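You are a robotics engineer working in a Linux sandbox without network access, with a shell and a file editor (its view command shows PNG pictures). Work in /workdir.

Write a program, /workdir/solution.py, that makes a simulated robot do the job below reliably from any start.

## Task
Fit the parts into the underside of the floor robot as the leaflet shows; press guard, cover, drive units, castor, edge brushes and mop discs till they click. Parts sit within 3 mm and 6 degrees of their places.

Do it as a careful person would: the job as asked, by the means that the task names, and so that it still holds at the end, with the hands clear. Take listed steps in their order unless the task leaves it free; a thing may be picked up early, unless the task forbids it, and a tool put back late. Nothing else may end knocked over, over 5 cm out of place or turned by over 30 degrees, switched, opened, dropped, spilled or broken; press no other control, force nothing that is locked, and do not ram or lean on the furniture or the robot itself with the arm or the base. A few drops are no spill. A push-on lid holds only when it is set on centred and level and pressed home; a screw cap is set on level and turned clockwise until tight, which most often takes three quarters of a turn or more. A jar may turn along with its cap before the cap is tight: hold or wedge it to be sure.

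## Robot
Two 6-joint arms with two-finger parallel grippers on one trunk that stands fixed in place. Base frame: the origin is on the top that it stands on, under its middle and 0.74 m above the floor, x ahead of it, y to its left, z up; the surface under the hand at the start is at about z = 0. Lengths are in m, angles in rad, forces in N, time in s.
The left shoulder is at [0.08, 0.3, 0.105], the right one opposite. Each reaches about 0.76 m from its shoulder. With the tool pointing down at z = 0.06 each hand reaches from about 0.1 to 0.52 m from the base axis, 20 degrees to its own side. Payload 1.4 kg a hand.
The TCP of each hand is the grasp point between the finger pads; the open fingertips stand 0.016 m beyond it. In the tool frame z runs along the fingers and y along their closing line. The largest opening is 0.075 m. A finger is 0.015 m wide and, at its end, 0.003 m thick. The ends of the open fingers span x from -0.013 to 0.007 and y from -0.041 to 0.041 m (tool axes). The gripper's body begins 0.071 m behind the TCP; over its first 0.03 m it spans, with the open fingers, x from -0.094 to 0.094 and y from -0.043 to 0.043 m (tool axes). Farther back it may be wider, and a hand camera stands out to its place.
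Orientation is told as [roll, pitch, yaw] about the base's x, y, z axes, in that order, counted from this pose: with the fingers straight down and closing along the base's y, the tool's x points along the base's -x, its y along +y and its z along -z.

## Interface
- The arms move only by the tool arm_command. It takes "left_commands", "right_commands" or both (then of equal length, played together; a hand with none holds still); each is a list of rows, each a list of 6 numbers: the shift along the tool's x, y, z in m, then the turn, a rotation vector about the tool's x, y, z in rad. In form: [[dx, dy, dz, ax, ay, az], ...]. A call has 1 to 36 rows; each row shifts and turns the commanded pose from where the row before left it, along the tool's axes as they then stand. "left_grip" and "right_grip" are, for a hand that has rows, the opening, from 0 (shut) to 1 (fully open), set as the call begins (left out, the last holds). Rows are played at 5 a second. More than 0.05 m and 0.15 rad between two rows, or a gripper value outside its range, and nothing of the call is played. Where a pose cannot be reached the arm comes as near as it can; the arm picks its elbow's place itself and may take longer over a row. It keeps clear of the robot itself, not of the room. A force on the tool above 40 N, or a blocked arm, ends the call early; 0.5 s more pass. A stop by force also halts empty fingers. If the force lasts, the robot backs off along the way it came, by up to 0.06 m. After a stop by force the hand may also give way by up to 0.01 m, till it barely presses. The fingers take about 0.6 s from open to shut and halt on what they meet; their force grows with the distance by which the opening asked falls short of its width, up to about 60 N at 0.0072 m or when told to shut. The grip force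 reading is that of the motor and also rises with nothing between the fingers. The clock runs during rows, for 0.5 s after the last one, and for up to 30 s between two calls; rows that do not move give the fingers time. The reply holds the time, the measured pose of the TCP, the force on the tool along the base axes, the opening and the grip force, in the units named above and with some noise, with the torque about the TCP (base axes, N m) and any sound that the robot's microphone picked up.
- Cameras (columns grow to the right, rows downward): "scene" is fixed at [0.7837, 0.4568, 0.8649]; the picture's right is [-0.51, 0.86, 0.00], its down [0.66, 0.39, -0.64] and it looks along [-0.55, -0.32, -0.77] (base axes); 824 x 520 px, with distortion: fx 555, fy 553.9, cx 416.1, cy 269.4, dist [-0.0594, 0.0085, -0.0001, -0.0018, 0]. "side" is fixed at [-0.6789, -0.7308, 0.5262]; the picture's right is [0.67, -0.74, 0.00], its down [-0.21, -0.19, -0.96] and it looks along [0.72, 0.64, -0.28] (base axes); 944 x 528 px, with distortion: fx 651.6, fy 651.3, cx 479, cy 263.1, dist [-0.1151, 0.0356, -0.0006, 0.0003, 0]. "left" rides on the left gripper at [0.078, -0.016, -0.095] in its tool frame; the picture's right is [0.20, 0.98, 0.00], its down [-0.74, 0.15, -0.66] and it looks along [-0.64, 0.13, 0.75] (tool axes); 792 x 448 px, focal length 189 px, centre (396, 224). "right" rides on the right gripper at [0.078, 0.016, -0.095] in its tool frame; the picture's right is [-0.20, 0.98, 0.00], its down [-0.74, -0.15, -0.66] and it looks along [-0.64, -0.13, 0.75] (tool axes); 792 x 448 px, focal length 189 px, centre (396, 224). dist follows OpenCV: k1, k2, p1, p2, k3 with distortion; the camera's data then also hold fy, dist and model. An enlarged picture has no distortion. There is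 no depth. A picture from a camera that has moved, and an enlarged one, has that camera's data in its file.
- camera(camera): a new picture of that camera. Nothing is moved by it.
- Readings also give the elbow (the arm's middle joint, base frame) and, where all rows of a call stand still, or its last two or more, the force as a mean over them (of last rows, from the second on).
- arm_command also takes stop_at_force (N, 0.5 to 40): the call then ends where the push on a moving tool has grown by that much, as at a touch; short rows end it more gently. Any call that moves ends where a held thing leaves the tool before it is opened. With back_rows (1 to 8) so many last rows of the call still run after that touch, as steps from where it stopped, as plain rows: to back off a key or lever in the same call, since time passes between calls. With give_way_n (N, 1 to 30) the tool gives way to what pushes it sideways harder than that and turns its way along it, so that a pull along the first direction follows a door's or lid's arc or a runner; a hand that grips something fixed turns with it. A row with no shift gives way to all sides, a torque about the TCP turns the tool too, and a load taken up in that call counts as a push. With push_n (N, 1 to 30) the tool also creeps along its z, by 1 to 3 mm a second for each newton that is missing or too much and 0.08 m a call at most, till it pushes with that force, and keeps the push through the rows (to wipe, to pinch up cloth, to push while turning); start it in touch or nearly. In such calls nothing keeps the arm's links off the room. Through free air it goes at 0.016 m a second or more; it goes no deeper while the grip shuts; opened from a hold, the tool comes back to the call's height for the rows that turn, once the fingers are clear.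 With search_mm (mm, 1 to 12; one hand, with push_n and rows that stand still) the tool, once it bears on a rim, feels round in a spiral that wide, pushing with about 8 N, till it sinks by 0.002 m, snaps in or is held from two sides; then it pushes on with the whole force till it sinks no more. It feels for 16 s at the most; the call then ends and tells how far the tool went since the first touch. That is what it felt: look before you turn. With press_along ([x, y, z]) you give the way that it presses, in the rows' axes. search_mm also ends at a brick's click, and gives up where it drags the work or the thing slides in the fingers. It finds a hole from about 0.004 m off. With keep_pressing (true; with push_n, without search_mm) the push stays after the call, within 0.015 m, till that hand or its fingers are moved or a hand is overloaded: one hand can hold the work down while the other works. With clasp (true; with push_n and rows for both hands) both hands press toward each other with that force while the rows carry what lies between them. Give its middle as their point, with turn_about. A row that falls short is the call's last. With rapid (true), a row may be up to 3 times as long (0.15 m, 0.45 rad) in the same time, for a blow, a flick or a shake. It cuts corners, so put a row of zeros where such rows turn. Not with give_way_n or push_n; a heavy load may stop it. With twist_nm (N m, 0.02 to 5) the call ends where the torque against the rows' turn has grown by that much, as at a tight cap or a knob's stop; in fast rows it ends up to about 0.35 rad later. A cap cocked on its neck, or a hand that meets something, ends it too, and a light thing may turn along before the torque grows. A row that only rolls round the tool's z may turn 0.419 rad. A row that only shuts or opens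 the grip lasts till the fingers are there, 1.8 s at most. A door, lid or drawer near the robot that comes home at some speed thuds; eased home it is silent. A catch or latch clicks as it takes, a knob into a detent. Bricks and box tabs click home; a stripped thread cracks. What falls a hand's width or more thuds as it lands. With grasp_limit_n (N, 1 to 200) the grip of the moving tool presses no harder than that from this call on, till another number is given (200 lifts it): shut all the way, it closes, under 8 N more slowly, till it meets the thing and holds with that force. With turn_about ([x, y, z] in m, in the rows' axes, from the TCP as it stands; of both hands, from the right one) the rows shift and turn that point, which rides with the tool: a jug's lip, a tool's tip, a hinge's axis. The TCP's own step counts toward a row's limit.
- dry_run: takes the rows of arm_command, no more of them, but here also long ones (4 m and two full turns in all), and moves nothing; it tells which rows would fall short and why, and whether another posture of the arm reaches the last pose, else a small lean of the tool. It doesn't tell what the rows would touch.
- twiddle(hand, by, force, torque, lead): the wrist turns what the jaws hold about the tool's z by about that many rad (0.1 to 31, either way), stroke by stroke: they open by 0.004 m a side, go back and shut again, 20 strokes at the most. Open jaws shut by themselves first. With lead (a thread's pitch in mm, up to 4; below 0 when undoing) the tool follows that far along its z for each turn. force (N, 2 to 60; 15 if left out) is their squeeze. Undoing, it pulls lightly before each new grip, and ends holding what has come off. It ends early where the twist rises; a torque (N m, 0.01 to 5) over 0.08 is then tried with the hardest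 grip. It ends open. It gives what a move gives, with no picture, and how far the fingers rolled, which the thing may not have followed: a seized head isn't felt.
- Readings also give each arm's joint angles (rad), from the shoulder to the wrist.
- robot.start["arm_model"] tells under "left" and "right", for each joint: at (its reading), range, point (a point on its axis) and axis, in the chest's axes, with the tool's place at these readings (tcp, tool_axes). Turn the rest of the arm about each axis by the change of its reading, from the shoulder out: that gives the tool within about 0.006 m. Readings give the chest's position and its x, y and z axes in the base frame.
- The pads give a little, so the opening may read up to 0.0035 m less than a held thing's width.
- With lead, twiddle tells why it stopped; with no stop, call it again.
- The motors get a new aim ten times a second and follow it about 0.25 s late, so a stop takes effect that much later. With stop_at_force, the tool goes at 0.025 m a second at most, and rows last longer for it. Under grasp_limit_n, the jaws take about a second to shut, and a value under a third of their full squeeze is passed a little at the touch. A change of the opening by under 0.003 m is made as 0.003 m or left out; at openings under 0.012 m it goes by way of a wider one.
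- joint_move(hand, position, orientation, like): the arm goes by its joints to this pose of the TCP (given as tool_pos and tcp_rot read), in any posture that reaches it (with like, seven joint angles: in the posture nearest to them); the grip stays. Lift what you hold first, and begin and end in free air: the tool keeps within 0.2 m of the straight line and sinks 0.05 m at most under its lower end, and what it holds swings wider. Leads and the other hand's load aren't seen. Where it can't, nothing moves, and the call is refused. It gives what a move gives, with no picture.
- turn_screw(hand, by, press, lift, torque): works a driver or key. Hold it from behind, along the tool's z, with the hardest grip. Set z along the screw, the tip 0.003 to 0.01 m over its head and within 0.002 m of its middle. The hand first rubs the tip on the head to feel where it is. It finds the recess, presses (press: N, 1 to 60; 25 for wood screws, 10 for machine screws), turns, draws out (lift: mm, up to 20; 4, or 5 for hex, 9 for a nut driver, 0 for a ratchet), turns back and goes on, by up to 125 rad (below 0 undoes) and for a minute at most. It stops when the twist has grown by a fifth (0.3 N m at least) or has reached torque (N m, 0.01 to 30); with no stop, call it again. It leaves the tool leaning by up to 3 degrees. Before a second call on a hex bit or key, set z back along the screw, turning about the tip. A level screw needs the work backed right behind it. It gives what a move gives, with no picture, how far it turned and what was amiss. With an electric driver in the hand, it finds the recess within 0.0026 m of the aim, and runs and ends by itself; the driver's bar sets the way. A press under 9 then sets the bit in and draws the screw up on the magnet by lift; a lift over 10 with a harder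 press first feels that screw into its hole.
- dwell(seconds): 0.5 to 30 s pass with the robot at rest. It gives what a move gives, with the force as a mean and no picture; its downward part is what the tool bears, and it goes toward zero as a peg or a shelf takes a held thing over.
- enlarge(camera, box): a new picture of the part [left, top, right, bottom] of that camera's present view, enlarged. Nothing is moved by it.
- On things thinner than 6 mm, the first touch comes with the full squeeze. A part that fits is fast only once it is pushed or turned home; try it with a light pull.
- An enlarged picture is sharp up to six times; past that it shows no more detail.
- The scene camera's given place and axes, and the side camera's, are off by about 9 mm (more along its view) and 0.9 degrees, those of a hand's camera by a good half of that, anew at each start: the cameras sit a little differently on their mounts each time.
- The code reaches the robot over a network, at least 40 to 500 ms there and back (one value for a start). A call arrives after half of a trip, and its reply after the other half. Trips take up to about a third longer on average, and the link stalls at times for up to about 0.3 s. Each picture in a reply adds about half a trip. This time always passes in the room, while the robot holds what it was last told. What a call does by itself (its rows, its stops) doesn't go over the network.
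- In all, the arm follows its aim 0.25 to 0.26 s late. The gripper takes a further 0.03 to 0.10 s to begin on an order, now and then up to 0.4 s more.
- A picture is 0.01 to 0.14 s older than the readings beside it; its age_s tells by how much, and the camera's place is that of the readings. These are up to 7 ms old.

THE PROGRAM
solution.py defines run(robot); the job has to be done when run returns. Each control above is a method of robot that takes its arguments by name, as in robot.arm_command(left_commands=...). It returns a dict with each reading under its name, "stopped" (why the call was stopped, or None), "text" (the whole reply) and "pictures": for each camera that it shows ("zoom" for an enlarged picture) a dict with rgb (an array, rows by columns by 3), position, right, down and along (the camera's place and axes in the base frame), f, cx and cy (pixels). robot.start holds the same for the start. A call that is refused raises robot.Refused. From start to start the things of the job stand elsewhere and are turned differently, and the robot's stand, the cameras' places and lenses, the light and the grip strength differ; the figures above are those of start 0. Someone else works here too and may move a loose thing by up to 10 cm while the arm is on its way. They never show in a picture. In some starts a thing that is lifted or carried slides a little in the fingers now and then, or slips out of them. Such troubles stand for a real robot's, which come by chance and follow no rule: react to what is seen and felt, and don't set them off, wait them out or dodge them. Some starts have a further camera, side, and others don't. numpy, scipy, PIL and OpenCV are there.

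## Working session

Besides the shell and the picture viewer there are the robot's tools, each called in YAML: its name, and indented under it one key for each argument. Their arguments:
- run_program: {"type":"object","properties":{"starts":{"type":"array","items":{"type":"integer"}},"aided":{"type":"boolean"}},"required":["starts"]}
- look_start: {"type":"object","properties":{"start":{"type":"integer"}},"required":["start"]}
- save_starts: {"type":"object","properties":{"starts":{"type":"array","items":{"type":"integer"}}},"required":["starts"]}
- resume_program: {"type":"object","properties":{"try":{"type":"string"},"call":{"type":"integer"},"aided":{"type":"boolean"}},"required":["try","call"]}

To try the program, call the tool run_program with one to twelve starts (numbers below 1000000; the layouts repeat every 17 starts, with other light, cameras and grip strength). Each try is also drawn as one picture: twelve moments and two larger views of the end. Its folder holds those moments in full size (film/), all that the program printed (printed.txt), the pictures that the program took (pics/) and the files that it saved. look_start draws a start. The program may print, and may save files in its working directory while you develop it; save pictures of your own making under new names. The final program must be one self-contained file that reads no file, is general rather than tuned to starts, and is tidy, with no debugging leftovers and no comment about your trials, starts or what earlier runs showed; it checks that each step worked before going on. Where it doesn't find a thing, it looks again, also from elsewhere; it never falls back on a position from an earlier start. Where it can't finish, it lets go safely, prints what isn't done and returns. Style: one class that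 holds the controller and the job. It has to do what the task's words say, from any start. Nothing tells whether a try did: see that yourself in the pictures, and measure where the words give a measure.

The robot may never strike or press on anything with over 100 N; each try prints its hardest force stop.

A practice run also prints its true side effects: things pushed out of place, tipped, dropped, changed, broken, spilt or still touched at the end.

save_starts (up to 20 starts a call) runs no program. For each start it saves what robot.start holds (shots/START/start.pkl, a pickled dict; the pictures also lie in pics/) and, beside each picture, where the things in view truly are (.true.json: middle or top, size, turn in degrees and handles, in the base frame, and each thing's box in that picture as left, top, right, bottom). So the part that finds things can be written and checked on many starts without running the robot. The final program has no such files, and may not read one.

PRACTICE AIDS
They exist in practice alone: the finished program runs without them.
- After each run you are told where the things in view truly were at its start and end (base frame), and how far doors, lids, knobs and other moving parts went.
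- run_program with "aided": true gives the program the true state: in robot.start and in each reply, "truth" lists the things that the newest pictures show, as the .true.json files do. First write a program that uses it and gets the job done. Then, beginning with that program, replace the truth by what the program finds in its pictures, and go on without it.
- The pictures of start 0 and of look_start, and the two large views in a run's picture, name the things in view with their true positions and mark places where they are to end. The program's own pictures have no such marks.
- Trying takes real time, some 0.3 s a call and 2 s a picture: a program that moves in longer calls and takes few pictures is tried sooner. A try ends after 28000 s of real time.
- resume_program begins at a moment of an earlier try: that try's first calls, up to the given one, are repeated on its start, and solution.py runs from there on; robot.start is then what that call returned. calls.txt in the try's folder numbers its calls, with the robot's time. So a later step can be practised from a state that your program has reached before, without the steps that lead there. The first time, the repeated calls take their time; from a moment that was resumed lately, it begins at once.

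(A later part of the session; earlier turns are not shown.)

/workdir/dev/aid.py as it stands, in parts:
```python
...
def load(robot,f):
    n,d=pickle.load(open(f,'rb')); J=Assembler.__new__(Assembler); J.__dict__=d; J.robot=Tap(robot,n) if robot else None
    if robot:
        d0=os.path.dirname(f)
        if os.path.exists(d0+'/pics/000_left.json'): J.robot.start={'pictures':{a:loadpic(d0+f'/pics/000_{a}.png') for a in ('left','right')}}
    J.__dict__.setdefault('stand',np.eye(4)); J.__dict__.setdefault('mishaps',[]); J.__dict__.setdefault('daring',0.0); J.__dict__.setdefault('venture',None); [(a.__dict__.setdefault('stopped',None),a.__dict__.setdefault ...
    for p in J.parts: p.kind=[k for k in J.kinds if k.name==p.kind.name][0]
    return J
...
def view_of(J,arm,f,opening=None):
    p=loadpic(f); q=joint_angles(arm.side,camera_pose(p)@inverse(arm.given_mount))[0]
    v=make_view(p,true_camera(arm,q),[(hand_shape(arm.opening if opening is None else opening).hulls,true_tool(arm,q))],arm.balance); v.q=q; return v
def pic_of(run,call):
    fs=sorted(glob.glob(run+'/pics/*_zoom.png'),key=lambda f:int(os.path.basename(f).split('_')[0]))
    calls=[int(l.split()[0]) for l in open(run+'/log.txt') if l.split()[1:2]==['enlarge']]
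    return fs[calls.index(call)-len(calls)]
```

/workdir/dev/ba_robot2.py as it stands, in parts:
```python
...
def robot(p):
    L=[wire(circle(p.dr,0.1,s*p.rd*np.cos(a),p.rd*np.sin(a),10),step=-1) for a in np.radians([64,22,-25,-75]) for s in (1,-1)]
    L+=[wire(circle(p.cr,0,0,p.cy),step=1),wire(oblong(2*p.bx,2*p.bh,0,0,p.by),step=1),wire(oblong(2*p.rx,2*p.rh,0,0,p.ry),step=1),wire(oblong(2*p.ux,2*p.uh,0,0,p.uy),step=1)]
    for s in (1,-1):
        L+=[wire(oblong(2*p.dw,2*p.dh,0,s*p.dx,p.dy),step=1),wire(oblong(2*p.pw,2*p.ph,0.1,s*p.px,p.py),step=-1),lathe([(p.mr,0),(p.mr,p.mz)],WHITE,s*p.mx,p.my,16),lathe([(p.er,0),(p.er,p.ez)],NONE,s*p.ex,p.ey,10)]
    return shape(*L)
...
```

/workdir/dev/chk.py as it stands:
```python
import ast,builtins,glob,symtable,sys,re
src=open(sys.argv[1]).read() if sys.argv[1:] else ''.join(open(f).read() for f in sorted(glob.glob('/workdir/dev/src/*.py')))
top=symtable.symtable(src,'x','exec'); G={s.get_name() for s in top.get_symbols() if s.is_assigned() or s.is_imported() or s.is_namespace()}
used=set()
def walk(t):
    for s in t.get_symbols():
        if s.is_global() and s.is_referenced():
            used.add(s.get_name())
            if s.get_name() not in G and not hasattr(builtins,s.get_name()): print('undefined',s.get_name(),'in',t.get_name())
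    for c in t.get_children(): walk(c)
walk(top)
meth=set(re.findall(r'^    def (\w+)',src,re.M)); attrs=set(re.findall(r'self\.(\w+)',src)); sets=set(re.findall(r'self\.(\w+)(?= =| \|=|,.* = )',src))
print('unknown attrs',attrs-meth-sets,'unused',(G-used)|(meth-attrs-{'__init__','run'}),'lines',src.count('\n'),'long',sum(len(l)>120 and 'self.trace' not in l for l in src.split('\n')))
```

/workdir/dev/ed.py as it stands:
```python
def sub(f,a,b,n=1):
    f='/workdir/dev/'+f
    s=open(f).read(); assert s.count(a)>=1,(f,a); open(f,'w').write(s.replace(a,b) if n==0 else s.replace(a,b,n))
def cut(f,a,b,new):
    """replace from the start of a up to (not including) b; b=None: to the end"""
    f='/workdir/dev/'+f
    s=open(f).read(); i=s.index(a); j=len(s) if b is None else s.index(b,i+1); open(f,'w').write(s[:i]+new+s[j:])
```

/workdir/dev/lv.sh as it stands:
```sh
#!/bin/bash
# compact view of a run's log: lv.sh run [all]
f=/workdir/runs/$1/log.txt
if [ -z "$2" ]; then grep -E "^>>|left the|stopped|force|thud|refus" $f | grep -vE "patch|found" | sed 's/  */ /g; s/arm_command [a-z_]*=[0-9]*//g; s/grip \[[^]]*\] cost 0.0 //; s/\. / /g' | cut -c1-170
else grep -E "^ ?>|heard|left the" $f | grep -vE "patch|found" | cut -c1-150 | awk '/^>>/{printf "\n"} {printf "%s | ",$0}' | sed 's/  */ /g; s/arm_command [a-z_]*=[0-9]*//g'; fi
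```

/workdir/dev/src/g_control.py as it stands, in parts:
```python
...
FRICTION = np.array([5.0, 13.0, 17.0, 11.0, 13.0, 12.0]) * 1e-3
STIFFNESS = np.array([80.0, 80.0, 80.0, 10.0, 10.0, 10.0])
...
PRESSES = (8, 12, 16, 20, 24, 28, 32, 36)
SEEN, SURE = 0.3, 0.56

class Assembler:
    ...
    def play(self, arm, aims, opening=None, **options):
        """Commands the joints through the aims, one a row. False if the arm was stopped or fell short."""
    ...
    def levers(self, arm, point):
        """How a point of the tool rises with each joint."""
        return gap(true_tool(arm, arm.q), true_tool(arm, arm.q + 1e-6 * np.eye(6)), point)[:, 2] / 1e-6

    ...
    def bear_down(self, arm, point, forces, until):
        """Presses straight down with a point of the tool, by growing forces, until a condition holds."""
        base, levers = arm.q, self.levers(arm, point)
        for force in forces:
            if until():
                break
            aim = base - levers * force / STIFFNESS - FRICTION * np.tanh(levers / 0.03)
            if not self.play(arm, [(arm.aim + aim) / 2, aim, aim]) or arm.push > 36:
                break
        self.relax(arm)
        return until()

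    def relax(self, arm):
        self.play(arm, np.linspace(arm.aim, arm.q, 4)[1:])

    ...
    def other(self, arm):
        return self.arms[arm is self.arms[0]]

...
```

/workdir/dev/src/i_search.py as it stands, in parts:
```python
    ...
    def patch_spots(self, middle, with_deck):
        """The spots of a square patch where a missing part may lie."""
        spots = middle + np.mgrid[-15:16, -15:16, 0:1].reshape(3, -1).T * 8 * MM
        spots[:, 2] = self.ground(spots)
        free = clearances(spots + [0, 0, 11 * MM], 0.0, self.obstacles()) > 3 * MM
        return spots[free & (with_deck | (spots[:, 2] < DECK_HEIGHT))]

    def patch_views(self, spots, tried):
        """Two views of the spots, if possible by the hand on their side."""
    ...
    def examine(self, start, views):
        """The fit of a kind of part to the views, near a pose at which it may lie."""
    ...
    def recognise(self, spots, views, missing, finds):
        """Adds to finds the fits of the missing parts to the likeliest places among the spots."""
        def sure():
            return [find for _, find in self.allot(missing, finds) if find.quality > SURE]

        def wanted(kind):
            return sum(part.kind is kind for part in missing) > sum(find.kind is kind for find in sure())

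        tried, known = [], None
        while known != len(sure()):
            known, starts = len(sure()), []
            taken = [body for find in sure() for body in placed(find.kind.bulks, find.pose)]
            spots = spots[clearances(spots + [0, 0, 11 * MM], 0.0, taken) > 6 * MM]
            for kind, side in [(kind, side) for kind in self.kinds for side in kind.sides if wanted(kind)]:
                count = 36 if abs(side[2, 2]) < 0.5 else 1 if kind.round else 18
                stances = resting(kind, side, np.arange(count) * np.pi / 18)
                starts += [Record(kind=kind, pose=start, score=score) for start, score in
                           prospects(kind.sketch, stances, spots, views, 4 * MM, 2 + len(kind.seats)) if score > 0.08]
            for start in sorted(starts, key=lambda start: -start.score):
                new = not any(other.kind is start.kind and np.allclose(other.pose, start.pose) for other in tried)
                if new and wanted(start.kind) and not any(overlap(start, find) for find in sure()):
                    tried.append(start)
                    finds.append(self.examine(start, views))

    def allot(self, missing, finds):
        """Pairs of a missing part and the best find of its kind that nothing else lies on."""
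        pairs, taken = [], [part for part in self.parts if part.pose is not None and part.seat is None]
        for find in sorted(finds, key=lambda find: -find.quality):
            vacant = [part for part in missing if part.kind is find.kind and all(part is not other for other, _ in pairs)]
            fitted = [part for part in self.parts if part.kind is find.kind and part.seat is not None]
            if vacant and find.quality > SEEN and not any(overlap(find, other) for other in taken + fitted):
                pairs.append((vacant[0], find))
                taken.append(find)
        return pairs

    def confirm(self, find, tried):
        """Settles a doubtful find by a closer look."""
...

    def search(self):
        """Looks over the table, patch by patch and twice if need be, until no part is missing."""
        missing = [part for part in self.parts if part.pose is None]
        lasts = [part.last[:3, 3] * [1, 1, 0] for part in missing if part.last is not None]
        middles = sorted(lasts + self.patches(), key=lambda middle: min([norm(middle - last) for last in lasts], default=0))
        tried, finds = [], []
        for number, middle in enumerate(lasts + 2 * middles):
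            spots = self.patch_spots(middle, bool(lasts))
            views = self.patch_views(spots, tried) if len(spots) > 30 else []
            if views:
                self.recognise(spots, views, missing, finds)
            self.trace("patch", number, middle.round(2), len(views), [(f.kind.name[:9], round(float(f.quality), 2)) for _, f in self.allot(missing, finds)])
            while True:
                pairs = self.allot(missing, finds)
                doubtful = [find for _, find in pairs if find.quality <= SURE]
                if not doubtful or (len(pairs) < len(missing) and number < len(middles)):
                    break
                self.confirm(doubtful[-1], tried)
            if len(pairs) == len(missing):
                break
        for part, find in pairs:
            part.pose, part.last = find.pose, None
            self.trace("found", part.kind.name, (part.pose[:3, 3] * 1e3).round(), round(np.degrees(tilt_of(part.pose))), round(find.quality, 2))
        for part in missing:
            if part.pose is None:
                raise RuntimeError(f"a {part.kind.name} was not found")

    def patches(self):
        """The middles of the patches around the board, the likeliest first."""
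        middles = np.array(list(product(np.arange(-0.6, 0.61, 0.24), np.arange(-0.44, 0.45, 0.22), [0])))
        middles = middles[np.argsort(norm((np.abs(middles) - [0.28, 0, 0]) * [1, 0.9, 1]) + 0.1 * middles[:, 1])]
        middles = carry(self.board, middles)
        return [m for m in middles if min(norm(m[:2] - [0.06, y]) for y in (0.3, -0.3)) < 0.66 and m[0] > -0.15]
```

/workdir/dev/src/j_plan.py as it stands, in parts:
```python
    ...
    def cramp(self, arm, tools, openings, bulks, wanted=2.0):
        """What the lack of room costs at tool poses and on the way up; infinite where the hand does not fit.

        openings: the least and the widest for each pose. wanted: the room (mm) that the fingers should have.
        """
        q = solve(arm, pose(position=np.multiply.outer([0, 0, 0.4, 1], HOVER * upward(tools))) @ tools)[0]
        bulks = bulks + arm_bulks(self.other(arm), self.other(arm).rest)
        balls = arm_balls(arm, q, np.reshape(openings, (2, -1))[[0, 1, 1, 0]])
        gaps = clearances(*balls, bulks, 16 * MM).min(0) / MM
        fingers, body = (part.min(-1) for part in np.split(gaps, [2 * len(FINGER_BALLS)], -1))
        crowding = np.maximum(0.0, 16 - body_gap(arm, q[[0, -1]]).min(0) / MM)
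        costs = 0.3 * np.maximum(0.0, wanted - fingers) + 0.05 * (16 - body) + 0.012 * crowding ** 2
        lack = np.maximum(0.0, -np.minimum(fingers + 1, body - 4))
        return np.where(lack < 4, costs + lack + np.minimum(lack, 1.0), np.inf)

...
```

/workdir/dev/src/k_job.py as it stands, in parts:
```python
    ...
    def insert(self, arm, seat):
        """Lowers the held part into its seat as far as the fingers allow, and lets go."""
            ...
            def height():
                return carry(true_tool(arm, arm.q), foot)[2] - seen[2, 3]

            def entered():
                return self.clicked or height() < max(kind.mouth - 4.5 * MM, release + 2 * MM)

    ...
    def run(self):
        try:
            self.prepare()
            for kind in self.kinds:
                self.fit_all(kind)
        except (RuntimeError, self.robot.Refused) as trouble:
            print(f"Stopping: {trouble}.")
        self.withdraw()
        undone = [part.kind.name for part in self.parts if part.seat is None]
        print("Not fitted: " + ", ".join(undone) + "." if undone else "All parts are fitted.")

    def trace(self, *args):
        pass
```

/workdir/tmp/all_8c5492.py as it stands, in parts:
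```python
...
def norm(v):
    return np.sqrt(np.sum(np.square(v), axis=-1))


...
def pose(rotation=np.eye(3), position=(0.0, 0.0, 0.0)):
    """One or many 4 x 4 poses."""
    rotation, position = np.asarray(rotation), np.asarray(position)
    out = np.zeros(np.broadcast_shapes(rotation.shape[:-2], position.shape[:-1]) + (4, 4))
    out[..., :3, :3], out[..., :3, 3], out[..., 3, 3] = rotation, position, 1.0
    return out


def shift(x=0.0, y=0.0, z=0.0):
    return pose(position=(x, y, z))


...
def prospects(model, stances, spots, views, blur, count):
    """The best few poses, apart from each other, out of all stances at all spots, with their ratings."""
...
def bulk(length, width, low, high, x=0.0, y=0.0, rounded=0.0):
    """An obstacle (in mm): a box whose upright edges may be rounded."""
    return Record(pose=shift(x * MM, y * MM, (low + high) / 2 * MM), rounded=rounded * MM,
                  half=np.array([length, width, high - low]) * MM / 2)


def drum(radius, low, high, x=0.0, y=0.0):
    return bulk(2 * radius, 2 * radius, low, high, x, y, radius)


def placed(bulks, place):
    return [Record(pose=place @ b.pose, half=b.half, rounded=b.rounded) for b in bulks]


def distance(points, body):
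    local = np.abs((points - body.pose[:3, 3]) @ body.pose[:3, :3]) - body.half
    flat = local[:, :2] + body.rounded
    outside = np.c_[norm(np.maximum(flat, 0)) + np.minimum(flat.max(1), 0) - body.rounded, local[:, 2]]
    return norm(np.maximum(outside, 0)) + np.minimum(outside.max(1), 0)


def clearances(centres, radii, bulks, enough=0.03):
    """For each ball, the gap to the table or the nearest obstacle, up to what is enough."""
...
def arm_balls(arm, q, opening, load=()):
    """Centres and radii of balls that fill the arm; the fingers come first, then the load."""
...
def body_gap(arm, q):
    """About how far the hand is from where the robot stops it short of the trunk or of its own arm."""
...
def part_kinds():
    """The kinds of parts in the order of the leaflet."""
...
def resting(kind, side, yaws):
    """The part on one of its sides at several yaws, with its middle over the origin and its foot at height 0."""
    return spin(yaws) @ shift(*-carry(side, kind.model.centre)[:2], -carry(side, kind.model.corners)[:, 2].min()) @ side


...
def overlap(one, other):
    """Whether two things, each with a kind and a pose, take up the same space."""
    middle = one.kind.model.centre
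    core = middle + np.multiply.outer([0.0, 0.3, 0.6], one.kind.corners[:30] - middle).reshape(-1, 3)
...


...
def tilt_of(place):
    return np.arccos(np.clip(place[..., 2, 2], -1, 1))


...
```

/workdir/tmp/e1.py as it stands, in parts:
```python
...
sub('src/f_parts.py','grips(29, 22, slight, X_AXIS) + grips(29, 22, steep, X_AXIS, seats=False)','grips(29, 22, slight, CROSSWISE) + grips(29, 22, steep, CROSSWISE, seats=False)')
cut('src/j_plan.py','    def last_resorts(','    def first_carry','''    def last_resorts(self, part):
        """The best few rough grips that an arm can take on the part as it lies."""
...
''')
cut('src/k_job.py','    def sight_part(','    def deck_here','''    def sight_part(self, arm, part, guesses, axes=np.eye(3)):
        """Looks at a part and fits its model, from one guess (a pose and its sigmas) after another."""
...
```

```bash
cd /workdir/dev && cat > e.py <<'E'
from ed import *
sub('src/g_control.py','SEEN, SURE = 0.3, 0.56','SEEN, SURE, TRUSTED = 0.3, 0.56, 0.66')
cut('src/i_search.py','''        tried, known = [], None
''','''    def allot(''','''        def barring(kind):
            return [find for find in sure() if find.kind is kind or find.quality > TRUSTED]

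        tried, known = [], None
        while known != len(sure()):
            known, starts = len(sure()), []
            for kind, side in [(kind, side) for kind in self.kinds for side in kind.sides if wanted(kind)]:
                taken = [body for find in barring(kind) for body in placed(find.kind.bulks, find.pose)]
                free = spots[clearances(spots + [0, 0, 11 * MM], 0.0, taken) > 6 * MM]
                count = 36 if abs(side[2, 2]) < 0.5 else 1 if kind.round else 18
                stances = resting(kind, side, np.arange(count) * np.pi / 18)
                starts += [Record(kind=kind, pose=start, score=score) for start, score in
                           prospects(kind.sketch, stances, free, views, 4 * MM, 2 + len(kind.seats)) if score > 0.08]
            for start in sorted(starts, key=lambda start: -start.score):
                new = not any(other.kind is start.kind and np.allclose(other.pose, start.pose) for other in tried)
                if new and wanted(start.kind) and not any(overlap(start, find) for find in barring(start.kind)):
                    tried.append(start)
                    finds.append(self.examine(start, views))

''')
cut('src/i_search.py','''    def search(self):''','''    def patches(self):''','''    def survey(self, missing, finds, tried):
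        """Looks over the table, patch by patch and twice if need be, until there is a sure find for each part."""
        lasts = [part.last[:3, 3] * [1, 1, 0] for part in missing if part.last is not None]
        middles = sorted(lasts + self.patches(), key=lambda at: min([norm(at - last) for last in lasts], default=0))
        for number, middle in enumerate(lasts + 2 * middles):
            spots = self.patch_spots(middle, bool(lasts))
            views = self.patch_views(spots, tried) if len(spots) > 30 else []
            if views:
                self.recognise(spots, views, missing, finds)
            self.trace("patch", number, middle.round(2), len(views), [(f.kind.name[:9], round(float(f.quality), 2)) for _, f in self.allot(missing, finds)])
            while True:
                pairs = self.allot(missing, finds)
                doubtful = [find for _, find in pairs if find.quality <= SURE]
                if not doubtful or (len(pairs) < len(missing) and number < len(middles)):
                    break
                self.confirm(doubtful[-1], tried)
            if len(pairs) == len(missing):
                break
        return pairs

    def search(self):
        """Finds the parts whose places are not known. Raises LookupError if one is nowhere to be seen."""
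        missing, tried = [part for part in self.parts if part.pose is None], []
        pairs = self.survey(missing, [], tried)
        if len(pairs) < len(missing):
            pairs = self.survey(missing, [find for _, find in pairs if find.quality > TRUSTED], tried)
        for part, find in pairs:
            part.pose, part.last = find.pose, None
            self.trace("found", part.kind.name, (part.pose[:3, 3] * 1e3).round(), round(np.degrees(tilt_of(part.pose))), round(find.quality, 2))
        for part in missing:
            if part.pose is None:
                raise LookupError(f"a {part.kind.name} was not found")

''')
sub('src/k_job.py','''        except (RuntimeError, self.robot.Refused) as trouble:
            print(f"Stopping''','''        except (RuntimeError, LookupError, self.robot.Refused) as trouble:
            print(f"Stopping''')
E
python e.py && python chk.py; cat t2.py; cd ..; for s in 205 216 215; do echo == $s; dev/lv.sh 033_start$s | grep -B3 -A1 -E "TROUBLE" | cut -c1-200; done
```

```text
unknown attrs set() unused {'misfit', 'section', 'Assembler'} lines 1987 long 12
from surv import *
import sys
for run in sys.argv[1:]:
    n=int(run.split('start')[1]); J,D=patch_data(run); P=[Record(kind=k,pose=None,seat=None) for k in J.kinds for _ in k.seats]; B=J.board; adopt(J,all_truth(n)); TP=J.parts; J.parts=P; J.board=B
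    t0=time.time(); F=[]; order=J.patches(); D.sort(key=lambda d:np.argmin([norm(d[0]-m) for m in order])); done=None
    for i,(m,vs) in enumerate(D):
        vs=vs[:2]
        for v in vs: v.blockers.append((J.deck_model.hulls,J.deck))
        J.recognise(J.patch_spots(m,False),vs,P,F)
        for v in vs: v.cache.clear()
        A=J.allot(P,F)
        if len(A)==13 and min(f.quality for _,f in A)>SURE: break
    out=[]
    for p in TP:
        k=p.kind; g=[f for _,f in A if f.kind is k and norm(gap(f.pose,p.pose,k.model.centre)[:3])<.014]
        out.append(f'{k.name[-6:]} {g[0].quality:.2f}' if g else k.name+' MISS')
    bad=sorted([(round(float(f.quality),2),f.kind.name) for f in F if not any(f.kind is p.kind and norm(gap(f.pose,p.pose,f.kind.model.centre)[:3])<.03 for p in TP)])[::-1][:3]
    print(n,'time',round(time.time()-t0),'patches',i+1,len(F),*sorted(out),bad)
== 205
>> 153 brush roller left grip [ 4 -1 0 31 -8 176.] cost 2.1 total 7.0 from [513 187 9.] tilt 8 to [120 -80 0.] tilt 0
169  z 87.6 F [0.7, -0.6, -0.4] op 0.0 16.2 stopped in row 10 (left hand): the held thing left the tool; the commanded pose is now the measured one 
>> 169 TROUBLE the brush roller is not held as it should be
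>> 189 brush roller left total 3.0 from [533 176 7.] tilt 5 to [120 -40 0.] tilt 0
206  z 86.8 F [1.1, -0.1, 0.2] op 0.0004 0.0 stopped in row 8 (left hand): the held thing left the tool; the commanded pose is now the measured one 
>> 206 TROUBLE the brush roller is not held as it should be
>> 226 brush roller left total 3.2 from [536 174 7.] tilt 5 to [120 -80 0.] tilt 0
>> 256 brush roller right total 1.5 from [120 -80 0.] tilt 0 to seat
>> 296 roller guard left total 2.2 from [384 144 12.] tilt 0 to seat
>> 306 TROUBLE the roller guard is not where it was
>> 320 roller guard left total 2.2 from [456 100 12.] tilt 0 to seat
--
>> 770 edge brush left total 2.3 from [201 267 12.] tilt 1 to [120 120 0.] tilt 0
>> 794 edge brush right total 1.3 from [120 120 0.] tilt 0 to seat
810  z 101.0 F [0.0, -0.1, -0.7] op 0.0004 0.1 stopped in row 7 (right hand): the held thing left the tool; the commanded pose is now the measured one 
>> 810 TROUBLE the right arm was stopped on its way
>> 825 edge brush right total 1.3 from [157 119 3.] tilt 12 to seat
== 216
>> 200 roller guard right total 1.5 from [388 48 12.] tilt 0 to seat
>> 233 battery right total 1.5 from [316 -5 12.] tilt 0 to seat
>> 261 battery cover right total 6.6 from [ 91 -98 0.] tilt 0 to seat
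>> 274 TROUBLE the fingers do not get around the battery cover
>> 281 battery cover right total 8.7 from [ 94 -100 0.] tilt 0 to seat
>> 296 TROUBLE the fingers do not get around the battery cover
>> 303 battery cover right total 10.8 from [ 93 -100 0.] tilt 0 to seat
>> 318 TROUBLE the fingers do not get around the battery cover
>> 325 battery cover right grip [-24 0 4 0 0 24.] cost 4.3 total 11.2 from [ 93 -99 0.] tilt 0 to [120 -80 0.] tilt 0
>> 338 TROUBLE the battery cover is not held as it should be
>> 351 battery cover right grip [ 18 -2 -2 5 -41 15.] cost 4.1 total 11.8 from [ 93 -100 0.] tilt 0 to [240 -40 12.] tilt 0
== 215
>> 247 battery cover right total 2.3 from [134 48 0.] tilt 0 to [240 -80 12.] tilt 0
>> 270 battery cover left total 1.2 from [240 -80 12.] tilt 0 to seat
>> 276 battery cover left total 1.2 from [239 -92 12.] tilt 0 to seat
>> 365 TROUBLE the battery cover does not go in
>> 388 battery cover left total 1.3 from [238 -83 12.] tilt 0 to seat
>> 426 drive unit left total 1.5 from [438 -35 12.] tilt 0 to seat
>> 476 drive unit right total 5.8 from [ 386 -256 21.] tilt 94 to [ 386 -360 14.] tilt 90
>> 483 TROUBLE the drive unit is not where it was
>> 497 drive unit right total 5.5 from [ 331 -302 14.] tilt 90 to [ 386 -360 14.] tilt 90
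```

```bash
cd /workdir; sed -n '/^>> 261/,/^>> 281/p' runs/033_start216/log.txt | cut -c1-210; echo; sed -n '/^>> 351/,/^>> 4[0-9][0-9]/p' runs/033_start216/log.txt | grep -E "^ ?>|reach|part" | cut -c1-160 | head -20; echo; sed -n '/^>> 276/,/^>> 365/p' runs/033_start215/log.txt | grep -E "^ ?>|reach|part|deck" | cut -c1-130 | head -50
```

```text
>> 261 battery cover right grip [ -2.   0.   1.   0. -10.   0.] cost 0.0 total 6.6 from [ 91. -98.   0.] tilt 0 to seat
262 arm_command right_commands=18 z 63.4 F [0.6, 1.2, 0.8] op 0.0454 0.1  
263 arm_command right_commands=4 right_grip=0.827 z 63.2 F [0.6, 1.3, 0.7] op 0.0625 0.0  
264 enlarge camera=right box=[242  72 526 232]  
    part q 0.55 c 0.34 e 0.95 s 0.80 n 107 [ 2.1 -1.1  2.1  0.4  0.3  0.7] [0.53, 0.48, 0.53]
265 arm_command right_commands=7 z 47.4 F [-1.2, 0.0, 1.9] op 0.0625 0.0  right hand out of reach, approached as far as the arm can: row 4 (row 4: the arm would meet the robot's body; short by 0.008 m and 0.0 r
266 arm_command right_commands=3 z 47.1 F [-0.4, 0.4, 0.7] op 0.0625 0.1  right hand out of reach, approached as far as the arm can: row 1 (row 1: the arm would meet the robot's body; short by 0.01 m and 0.0 ra
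267 arm_command right_commands=3 z 47.0 F [-0.9, -0.1, 1.3] op 0.0625 0.1  right hand out of reach, approached as far as the arm can: row 1 (row 1: the arm would meet the robot's body; short by 0.01 m and 0.0 r
268 arm_command right_commands=3 z 46.9 F [-0.5, 0.1, 0.5] op 0.0625 0.0  right hand out of reach, approached as far as the arm can: row 1 (row 1: the arm would meet the robot's body; short by 0.01 m and 0.0 ra
269 arm_command right_commands=3 z 46.9 F [0.4, 0.9, 1.5] op 0.0625 0.1  right hand out of reach, approached as far as the arm can: row 1 (row 1: the arm would meet the robot's body; short by 0.01 m and 0.017 r
270 arm_command right_commands=3 z 46.8 F [-0.4, 0.5, 0.6] op 0.0625 0.2  right hand out of reach, approached as far as the arm can: row 1 (row 1: the arm would meet the robot's body; short by 0.009 m and 0.017
271 enlarge camera=right box=[259  98 509 239]  
    part q 0.43 c 0.20 e 0.96 s 0.77 n 107 [ 0.1 -0.2 -0.1 -0.   0.2 -0.2] [0.41, 0.41]
272 arm_command right_commands=7 z 46.7 F [-1.2, -0.5, 0.8] op 0.0625 0.0  right hand out of reach, approached as far as the arm can: row 1 (row 1: the arm would meet the robot's body; short by 0.009 m and 0.01
273 arm_command right_commands=3 z 46.6 F [-0.4, 0.4, 0.9] op 0.0625 0.2  right hand out of reach, approached as far as the arm can: row 1 (row 1: the arm would meet the robot's body; short by 0.016 m and 0.0 r
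274 arm_command right_commands=7 z 68.6 F [-0.3, 0.1, -0.7] op 0.0625 0.1  
>> 274 TROUBLE the fingers do not get around the battery cover
checkpoint c274 274
275 arm_command right_commands=10 z 108.3 F [-0.9, -0.4, -1.1] op 0.0625 0.0  
276 joint_move hand=right z 108.3 F [0.2, -1.7, 0.2] op 0.0625 0.0  
277 arm_command right_commands=36 z 211.4 F [0.6, 0.5, -2.2] op 0.0625 0.0  
278 arm_command right_commands=11 z 231.9 F [1.0, 0.3, -1.5] op 0.0625 0.1  
279 arm_command right_commands=4 right_grip=1.0 z 233.4 F [0.9, 0.3, -1.6] op 0.075 0.0  
280 enlarge camera=right box=[ 45   0 490 252]  
281 enlarge camera=right box=[ 60   0 488 242]  
    deck q 0.72 c 0.64 e 0.89 s 0.83 n 400 [ 0.3 -0.5 -0.7 -0.5 -0.1 -0. ]
>> 281 battery cover right grip [ -2.   0.   1.   0. -10.   0.] cost 0.0 total 8.7 from [  94. -100.    0.] tilt 0 to seat

>> 351 patch 0 [ 0.08 -0.1   0.  ] 2 [('battery c', 0.78)]
>> 351 found battery cover [  93. -100.   -1.] 0 0.78
>> 351 battery cover right grip [ 18.  -2.  -2.   5. -41.  15.] cost 4.1 total 11.8 from [  93. -100.    0.] tilt 0 to [240. -40.  12.] tilt 0
    part q 0.58 c 0.36 e 0.95 s 0.82 n 107 [0.7 0.5 1.6 0.4 0.2 0.3] [0.52, 0.55, 0.55]
    part q 0.49 c 0.27 e 0.94 s 0.73 n 107 [ 0.3 -0.2  0.2  0.4 -0.  -0.2] [0.46, 0.47]
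    part q 0.36 c 0.18 e 0.86 s 0.55 n 98 [ 2.5 -5.1  1.1 -2.7 -0.3  2. ] [0.31, 0.29]
>> 366 battery cover right grip [ 26.  -0.  -1.  -2. -43.  -2.] cost 0.0 total 3.0 from [ 108. -101.   50.] tilt 1 to [240. -40.  12.] tilt 0
    part q 0.42 c 0.21 e 0.93 s 0.72 n 97 [-2.   0.7  0.4  1.4 -0.3 -0. ] [0.39, 0.39]
>> 374 battery cover right grip [ 2.  0.  1.  0. 10.  0.] cost 0.0 total 1.3 from [240. -40.  12.] tilt 0 to seat
    part q 0.57 c 0.40 e 0.90 s 0.71 n 107 [-2.5  0.4  0.6  0.5 -0.7 -0. ] [0.51, 0.51, 0.51]
    part q 0.42 c 0.21 e 0.90 s 0.70 n 107 [ 0.2  0.3  0.   0.9  0.  -0.2] [0.37, 0.37]
    part q 0.37 c 0.19 e 0.85 s 0.67 n 82 [ 0.6 -0.5 -0.7 -0.3  1.1 -0.5] [0.29, 0.32]
    part q 0.57 c 0.38 e 0.93 s 0.75 n 82 [ 0.2  1.6  1.  -1.5 -0.8  0.4] [0.47, 0.53]
 > 392 miss [ -0.7  -2.1 -21.5   2.1   1.2  -0.8]
    part q 0.53 c 0.34 e 0.92 s 0.74 n 82 [ 0.   0.  -0.  -0.1 -0.3  0. ] [0.49, 0.49]
 > 399 miss [ 0.6 -0.2  0.2  0.3  0.3  0.1]
 > 400 dipped [-0.8 -0.1 -2.1 -0.3  0.5 -0. ]
 > 403 down [-0.3  0.2 -0.2 -0.4  0.1  0.1]
    part q 0.67 c 0.55 e 0.90 s 0.78 n 107 [-0.3  0.1 -0.3 -0.7 -0.5 -0.1] [0.6, 0.6]
 > 412 seated [-0.3  0.1 -0.3 -0.7 -0.5 -0.1]

>> 276 battery cover left grip [ -2.   0.   1.   0. -10.   0.] cost 0.0 total 1.2 from [239. -92.  12.] tilt 0 to seat
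    part q 0.36 c 0.17 e 0.88 s 0.60 n 107 [ 0.2  1.2  5.3  2.3 -1.1  0.1] [0.25, 0.32, 0.31]
    part q 0.40 c 0.22 e 0.84 s 0.56 n 107 [ 0.5 -0.7 -0.2  0.  -0.3 -0.2] [0.33, 0.33]
    part q 0.38 c 0.24 e 0.77 s 0.53 n 107 [ 1.9 -2.8  1.5 -0.6 -0.2 -0.2] [0.17, 0.29]
    part q 0.40 c 0.23 e 0.84 s 0.62 n 107 [ 0.7 -0.6 -0.2 -0.6 -0.8  0.2] [0.34, 0.34]
    part q 0.41 c 0.23 e 0.85 s 0.67 n 83 [-0.  -0.7 -0.9 -0.9 -0.7  0.6] [0.34, 0.34]
    part q 0.47 c 0.31 e 0.86 s 0.68 n 84 [0.  0.4 0.4 0.3 0.3 0.1] [0.4, 0.4]
    deck q 0.64 c 0.59 e 0.83 s 0.82 n 335 [-0.4  0.3  0.4 -0.3  0.1 -0.2]
 > 293 miss [ -0.1   0.7 -21.6  -0.3   0.1  -0.5]
    part q 0.46 c 0.28 e 0.86 s 0.67 n 84 [-0.1  0.  -0.  -0.2  0.1 -0. ] [0.4, 0.39]
    deck q 0.61 c 0.57 e 0.81 s 0.76 n 364 [-0.7 -0.3  1.8 -0.5  0.1 -0.1]
 > 300 miss [-0.3 -0.2  2.2 -0.3  0.   0.3]
 > 301 dipped [-0.8 -0.4 -4.   0.6  0.7 -0.4]
    part q 0.45 c 0.27 e 0.87 s 0.68 n 84 [0.  0.1 0.1 0.1 0.  0.1] [0.39, 0.39]
    deck q 0.60 c 0.56 e 0.80 s 0.78 n 360 [-0.7 -0.4  1.6 -0.5  0.1 -0.1]
 > 306 miss [-0.7  1.2 -1.8 -0.1 -0.4  0.2]
    part q 0.48 c 0.30 e 0.87 s 0.67 n 84 [ 0.1 -0.1 -0.2 -0.1  0.   0. ] [0.42, 0.42]
    deck q 0.62 c 0.61 e 0.80 s 0.76 n 365 [-0.6 -0.7  1.6 -0.5  0.1 -0.1]
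 > 311 miss [ 0.3  0.2 -0.4 -0.   0.   0.1]
 > 312 dipped [-0.9 -0.4 -4.4  0.5  1.  -0.1]
    part q 0.46 c 0.28 e 0.87 s 0.67 n 84 [-0.1  0.1  0.2  0.1  0.  -0. ] [0.39, 0.39]
    deck q 0.60 c 0.53 e 0.82 s 0.79 n 366 [-0.9 -0.3  1.7 -0.5  0.1 -0.1]
 > 318 miss [-0.3 -1.  -1.1 -0.4 -0.7  0.1]
    part q 0.45 c 0.27 e 0.86 s 0.62 n 84 [ 0.  -0.1 -0.1 -0.2  0.1 -0. ] [0.39, 0.39]
    deck q 0.65 c 0.59 e 0.85 s 0.80 n 352 [-0.8 -1.3  1.4 -0.5  0.  -0.2]
 > 322 miss [ 0.2 -1.2 -0.4  0.1 -0.1 -0.1]
    part q 0.49 c 0.33 e 0.84 s 0.65 n 84 [-0.   0.1  0.2  0.2 -0.  -0. ] [0.41, 0.41]
    part q 0.40 c 0.28 e 0.74 s 0.42 n 92 [-0.4 11.7 -4.9 13.3  0.1 -1.5] [0.38, 0.29]
    deck q 0.65 c 0.58 e 0.85 s 0.80 n 348 [-1.2 -2.1  1.2 -0.5  0.1 -0.3]
 > 326 miss [-0.8 -0.7 -0.6 -0.   0.2 -0.1]
 > 327 dipped [ 0.7  0.9 -3.6  0.5  0.8  0.1]
    part q 0.44 c 0.26 e 0.88 s 0.63 n 84 [-0.   0.  -0.  -0.1  0.  -0. ] [0.39, 0.39]
    deck q 0.62 c 0.58 e 0.81 s 0.81 n 351 [-1.3 -1.8  2.  -0.5  0.1 -0.5]
 > 333 miss [ 0.7  1.2  1.  -0.2 -0.6 -0.1]
    part q 0.45 c 0.27 e 0.87 s 0.64 n 84 [ 0.2 -0.1 -0.2 -0.1 -0.2  0. ] [0.39, 0.39]
    deck q 0.63 c 0.58 e 0.83 s 0.78 n 366 [-0.7 -0.1  0.7 -0.3  0.1 -0.1]
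 > 340 miss [ 0.8  1.6 -1.1  0.3  0.1  0.6]
    part q 0.42 c 0.24 e 0.87 s 0.63 n 84 [-0.1 -0.   0.1  0.2  0.   0. ] [0.37, 0.37]
    deck q 0.61 c 0.58 e 0.80 s 0.77 n 362 [-0.6 -0.   0.4 -0.4  0.2 -0. ]
 > 343 miss [ 0.2  0.3 -1.5 -0.2  0.3  0.3]
 > 344 dipped [-0.5 -0.4 -2.6  0.6  0.8 -0.4]
    part q 0.47 c 0.30 e 0.86 s 0.64 n 84 [ 0.  -0.  -0.2 -0.3 -0.1 -0.1] [0.41, 0.4]
    deck q 0.61 c 0.55 e 0.82 s 0.77 n 362 [-0.7 -0.5  1.7 -0.5  0.1 -0.1]
 > 351 miss [-3.2  1.   2.6 -0.1 -0.3  0. ]
    part q 0.46 c 0.27 e 0.88 s 0.64 n 84 [-0.   0.1  0.1  0.1  0.1  0.1] [0.4, 0.4]
    deck q 0.62 c 0.59 e 0.81 s 0.80 n 352 [-1.3 -1.2  1.1 -0.4  0.1 -0.2]
 > 356 miss [-0.5 -1.2  0.5 -0.2 -0.  -0.2]
    part q 0.47 c 0.31 e 0.84 s 0.65 n 84 [ 0.1 -0.2 -0.2 -0.   0.   0. ] [0.4, 0.4]
    part q 0.37 c 0.38 e 0.60 s 0.34 n 92 [-0.2 15.1 -3.3 12.2 -0.8 -1.4] [0.38, 0.22]
    deck q 0.64 c 0.58 e 0.84 s 0.80 n 352 [-1.4 -2.4  1.1 -0.6  0.1 -0.4]
```

```bash
cd /workdir; sed -n '/^ > 301 dipped/,/^ > 306/p' runs/033_start215/log.txt | cut -c1-150 | head -8; python - <<'E'
import glob,re,collections,numpy as np
ok=collections.defaultdict(list); bad=collections.defaultdict(list)
for f in sorted(glob.glob('runs/02[89]*/log.txt')+glob.glob('runs/033*/log.txt')):
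    k=None; last=None
    for l in open(f):
        m=re.match(r'>> \d+ (.*) (left|right) grip',l)
        if m: k=m.group(1)
        m=re.match(r' > (\d+) (dipped|down|miss) \[(.*)\]',l)
        if m:
            v=list(map(float,m.group(3).split()))
            if m.group(2)=='dipped': last=(v[2],f[14:17]+':'+m.group(1),k)
            elif last: (ok if m.group(2)=='down' else bad)[last[2]].append(last[:2]); last=None
for k in ok: print(k,len(ok[k]),np.percentile([a for a,_ in ok[k]],[0,10,50,90,100]).round(1),'BAD',sorted(bad[k]))
E
```

```text
 > 301 dipped [-0.8 -0.4 -4.   0.6  0.7 -0.4]
302 arm_command left_commands=3 z 103.4 F [-0.7, -0.5, 5.0] op 0.0452 39.9  
303 arm_command left_commands=3 z 104.2 F [0.8, 0.1, 3.8] op 0.0452 40.1  
304 arm_command left_commands=4 z 112.7 F [0.9, -0.3, -1.6] op 0.0452 39.7  
305 enlarge camera=left box=[270  89 582 266]  
    part q 0.45 c 0.27 e 0.87 s 0.68 n 84 [0.  0.1 0.1 0.1 0.  0.1] [0.39, 0.39]
306 enlarge camera=left box=[  0   0 552 312]  
    deck q 0.60 c 0.56 e 0.80 s 0.78 n 360 [-0.7 -0.4  1.6 -0.5  0.1 -0.1]
brush roller 30 [-7.3 -6.5 -4.  -1.6 -0.5] BAD []
roller guard 31 [-5.8 -5.1 -3.7 -0.1  1.8] BAD []
battery 30 [-8.  -7.2 -4.8 -1.8 -0.6] BAD [(-2.0, '163:242'), (-1.4, '171:483'), (-1.3, '171:468'), (-1.2, '161:413'), (-1.2, '171:453'), (-0.8, '171:501')]
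battery cover 30 [-5.8 -4.6 -3.1 -1.6 -1. ] BAD [(-4.4, '215:312'), (-4.0, '215:301'), (-3.9, '163:300'), (-3.8, '167:289'), (-3.6, '215:327'), (-3.5, '161:354'), (-3.4, '163:313'), (-3.4, '163:333'), (-3.4, '167:283'), (-3.3, '161:341'), (-3.2, '167:270'), (-3.1, '168:246'), (-2.8, '167:299'), (-2.6, '215:344'), (-2.6, '215:361'), (-2.4, '167:305')]
drive unit 58 [-8.  -6.5 -4.4 -1.6 -0.2] BAD [(-1.1, '176:519'), (-1.0, '176:504'), (-0.7, '170:309'), (-0.5, '168:444'), (-0.4, '170:322'), (-0.3, '170:335'), (-0.2, '170:348'), (0.5, '218:378')]
castor 31 [-7.6 -4.5 -1.6  0.5  2.3] BAD [(-1.7, '206:510'), (-1.5, '183:765'), (-1.4, '176:634'), (-1.0, '177:638'), (-0.9, '183:686'), (-0.2, '215:640'), (-0.1, '162:497'), (0.2, '183:627'), (0.3, '183:794'), (1.1, '162:516'), (1.2, '183:671'), (1.4, '183:823'), (3.0, '183:701'), (3.7, '183:656')]
dust box 28 [-7.1 -6.9 -5.5 -2.   1.1] BAD []
filter 28 [-7.6 -7.1 -5.2 -0.4  0.9] BAD [(-0.3, '170:636'), (1.1, '206:622')]
edge brush 56 [-7.7 -4.2 -2.   0.1  3.6] BAD [(-1.8, '164:652'), (-0.8, '212:1005')]
mop disc 56 [-8.1 -6.7 -5.2 -1.7  0. ] BAD [(-0.6, '174:979')]
```

```bash
cd /workdir/dev && cat > t.py <<'E'
from aid import *
def gaps(arm,q):
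    nominal = Record(**{**vars(arm), "errors": 0 * arm.errors})
    c,r=arm_balls(nominal,q,.05); nf=2*len(FINGER_BALLS); nh=nf+len(PALM_BALLS)+1
    out=[]
    for name,bs in (('m0',STAND_BULKS[:1]),('m1',STAND_BULKS[1:2]),('m2',STAND_BULKS[2:3]),('base',placed([bulk(22,166,0,42),drum(39,0,144)],shift(.06,.3*arm.side)))):
        g=np.min([distance(c,b) for b in bs],0)-r
        out.append(f'{name} f{g[:nf].min()*1e3:.0f} palm{g[nf:nh-1].min()*1e3:.0f} cam{g[nh-1]*1e3:.0f} link{g[nh:].min()*1e3:.0f}')
    return out
for run,cs in (('033_start216',(264,271,293,315)),):
    J=load(None,f'../runs/{run}/c274.pkl'); a=J.arms[1]
    for c in cs:
        try: v=view_of(J,a,pic_of('../runs/'+run,c)); print(c,v.q.round(2),*gaps(a,v.q),round(body_gap(a,v.q)*1e3),sep=' | ')
        except Exception as e: print(c,e)
J=load(None,'../runs/029_start183/c320.pkl'); a=J.arms[1]; print(*gaps(a,a.q),round(body_gap(a,a.q)*1e3))
E
python t.py; grep -c "would meet" ../runs/033*/log.txt; grep -h "would meet" ../runs/033_start220/log.txt | cut -c1-200 | head -3
```

```text
264 | [ 1.43 -0.32  2.32  1.01  1.49 -0.26] | m0 f75 palm107 cam204 link162 | m1 f35 palm49 cam189 link108 | m2 f42 palm36 cam198 link41 | base f82 palm70 cam19 link99 | 2
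271 | [ 1.42 -0.3   2.38  0.95  1.49 -0.28] | m0 f65 palm91 cam198 link147 | m1 f30 palm37 cam187 link94 | m2 f43 palm37 cam199 link43 | base f78 palm65 cam17 link100 | 0
293 | [ 1.42 -0.3   2.38  0.95  1.49 -0.29] | m0 f65 palm91 cam199 link147 | m1 f31 palm37 cam189 link95 | m2 f45 palm38 cam201 link44 | base f76 palm64 cam16 link100 | -1
315 | [ 1.42 -0.3   2.38  0.95  1.49 -0.28] | m0 f65 palm91 cam199 link147 | m1 f31 palm37 cam188 link94 | m2 f44 palm38 cam200 link44 | base f76 palm64 cam16 link100 | -1
m0 f17 palm33 cam134 link50 m1 f27 palm34 cam102 link19 m2 f42 palm49 cam105 link33 base f52 palm56 cam144 link109 -12
../runs/033_start205/log.txt:0
../runs/033_start206/log.txt:0
../runs/033_start208/log.txt:0
../runs/033_start209/log.txt:0
../runs/033_start212/log.txt:0
../runs/033_start214/log.txt:0
../runs/033_start215/log.txt:0
../runs/033_start216/log.txt:28
../runs/033_start217/log.txt:0
../runs/033_start218/log.txt:0
../runs/033_start219/log.txt:0
../runs/033_start220/log.txt:0
```

```bash
cd /workdir/dev && cat > e.py <<'E'
from ed import *
sub('src/j_plan.py','''        costs = 0.3 * np.maximum(0.0, wanted - fingers) + 0.05 * (16 - body) + 0.012 * crowding ** 2
''','''        costs = 0.3 * np.maximum(0.0, wanted - fingers) + 0.05 * (16 - body)
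        costs += 0.012 * crowding ** 2 + np.maximum(0.0, crowding - 15)
''')
sub('src/g_control.py','''        base, levers = arm.q, self.levers(arm, point)
        for force in forces:
            if until():
                break
            aim = base - levers * force / STIFFNESS - FRICTION * np.tanh(levers / 0.03)
            if not self.play(arm, [(arm.aim + aim) / 2, aim, aim]) or arm.push > 36:
                break
        self.relax(arm)
        return until()
''','''        base, levers = arm.q, self.levers(arm, point)
        for force in forces:
            aim = base - levers * force / STIFFNESS - FRICTION * np.tanh(levers / 0.03)
            if until() or not self.play(arm, [(arm.aim + aim) / 2, aim, aim]) or arm.push > 36:
                break
        done = until()
        self.relax(arm)
        return done
''')
sub('src/k_job.py','''                return self.clicked or height() < max(kind.mouth - 4.5 * MM, release + 2 * MM)''',
'''                return self.clicked or height() < max(kind.mouth - 4.5 * MM, release + 4.5 * MM)''')
E
python e.py && python chk.py; cd ..; python - <<'E'
import sys; sys.path.insert(0,'dev')
from aid import *
for k in part_kinds(): print(k.name, round(k.mouth*1e3,1), round(k.release*1e3,1))
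E
for s in 208 209 212 219 206 217 218; do echo == $s; dev/lv.sh 033_start$s | grep -B2 -A1 -E "TROUBLE" | cut -c1-170; done
```

```text
unknown attrs set() unused {'misfit', 'section', 'Assembler'} lines 1987 long 12
brush roller 14.0 5.5
roller guard 8.0 0.0
battery 24.0 11.0
battery cover 8.0 0.0
drive unit 24.0 10.0
castor 24.0 10.0
dust box 24.0 9.0
filter 10.0 0.0
edge brush 10.5 0.0
mop disc 10.0 0.0
== 208
>> 360 drive unit right total 1.2 from [419 -91 12.] tilt 0 to seat
>> 406 drive unit right grip [-10 0 -11 -69 -69 69.] cost 0.4 total 10.5 from [ 457 -169 15.] tilt 87 to [ 270 -214 26.] tilt 90
>> 416 TROUBLE the fingers do not get around the drive unit
>> 422 drive unit right total 5.7 from [ 452 -171 27.] tilt 89 to [ 270 -226 26.] tilt 90
== 209
>> 282 drive unit right total 1.1 from [ 491 -411 12.] tilt 0 to seat
>> 329 drive unit right grip [-10 0 -11 -69 -69 69.] cost 0.4 total 6.5 from [ 382 -606 17.] tilt 89 to [293 -53 26.] tilt 90
>> 362 TROUBLE the drive unit is not held as it should be
>> 376 drive unit right grip [ -9 0 -14 -84 -84 59.] cost 0.4 total 6.9 from [ 385 -613 28.] tilt 106 to [347 -23 26.] tilt 90
== 212
>> 418 battery cover right total 1.6 from [155 132 12.] tilt 16 to seat
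>> 425 battery cover right total 1.5 from [157 143 21.] tilt 12 to seat
>> 440 TROUBLE the battery cover is not held as it should be
>> 462 battery cover right total 2.0 from [150 132 12.] tilt 15 to seat
--
>> 553 drive unit right total 1.1 from [240 40 12.] tilt 0 to seat
570  z 141.9 F [-0.9, -0.5, -1.4] op 0.0 0.2 stopped in row 5 (right hand): the held thing left the tool; the commanded pose is now the measured one 
>> 570 TROUBLE the right arm was stopped on its way
>> 584 drive unit right grip [ 6 0 -3 31 31 86.] cost 0.4 total 4.5 from [237 59 26.] tilt 90 to [ 330 -440 12.] tilt 0
== 219
>> 583 dust box left total 1.4 from [327 -51 12.] tilt 0 to seat
598  z 91.6 F [-1.2, 2.2, -1.4] op 0.0 27.0 stopped in row 8 (left hand): the held thing left the tool; the commanded pose is now the measured one 
>> 598 TROUBLE the dust box is not held as it should be
>> 614 dust box right total 2.1 from [327 -54 12.] tilt 0 to seat
626  z 185.8 F [-1.1, -0.7, -1.6] op 0.0 26.2 stopped in row 6 (right hand): the held thing left the tool; the commanded pose is now the measured one 
>> 626 TROUBLE the right arm was stopped on its way
>> 644 dust box left total 1.3 from [356 -11 4.] tilt 16 to seat
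--
>> 710 edge brush left total 1.1 from [130 540 3.] tilt 13 to seat
>> 748 edge brush left total 1.2 from [278 516 13.] tilt 4 to seat
>> 753 TROUBLE the edge brush is not where it was
>> 763 edge brush left total 1.2 from [247 444 12.] tilt 0 to seat
== 206
>> 592 filter right total 2.7 from [ 435 -404 15.] tilt 4 to seat
>> 635 edge brush left total 1.1 from [287 283 12.] tilt 0 to seat
>> 642 TROUBLE the edge brush is not where it was
>> 651 edge brush left total 1.1 from [241 222 12.] tilt 0 to seat
== 217
>> 443 drive unit left total 1.1 from [240 480 12.] tilt 0 to seat
>> 491 castor right total 3.9 from [ 475 -122 26.] tilt 89 to [390 -40 12.] tilt 0
>> 498 TROUBLE the castor is not where it was
>> 512 castor right total 4.0 from [ 432 -173 26.] tilt 90 to [390 -40 12.] tilt 0
== 218
>> 112 brush roller left total 1.1 from [430 442 12.] tilt 0 to seat
>> 118 TROUBLE the brush roller is not where it was
>> 131 brush roller left total 1.1 from [457 384 12.] tilt 0 to seat
```

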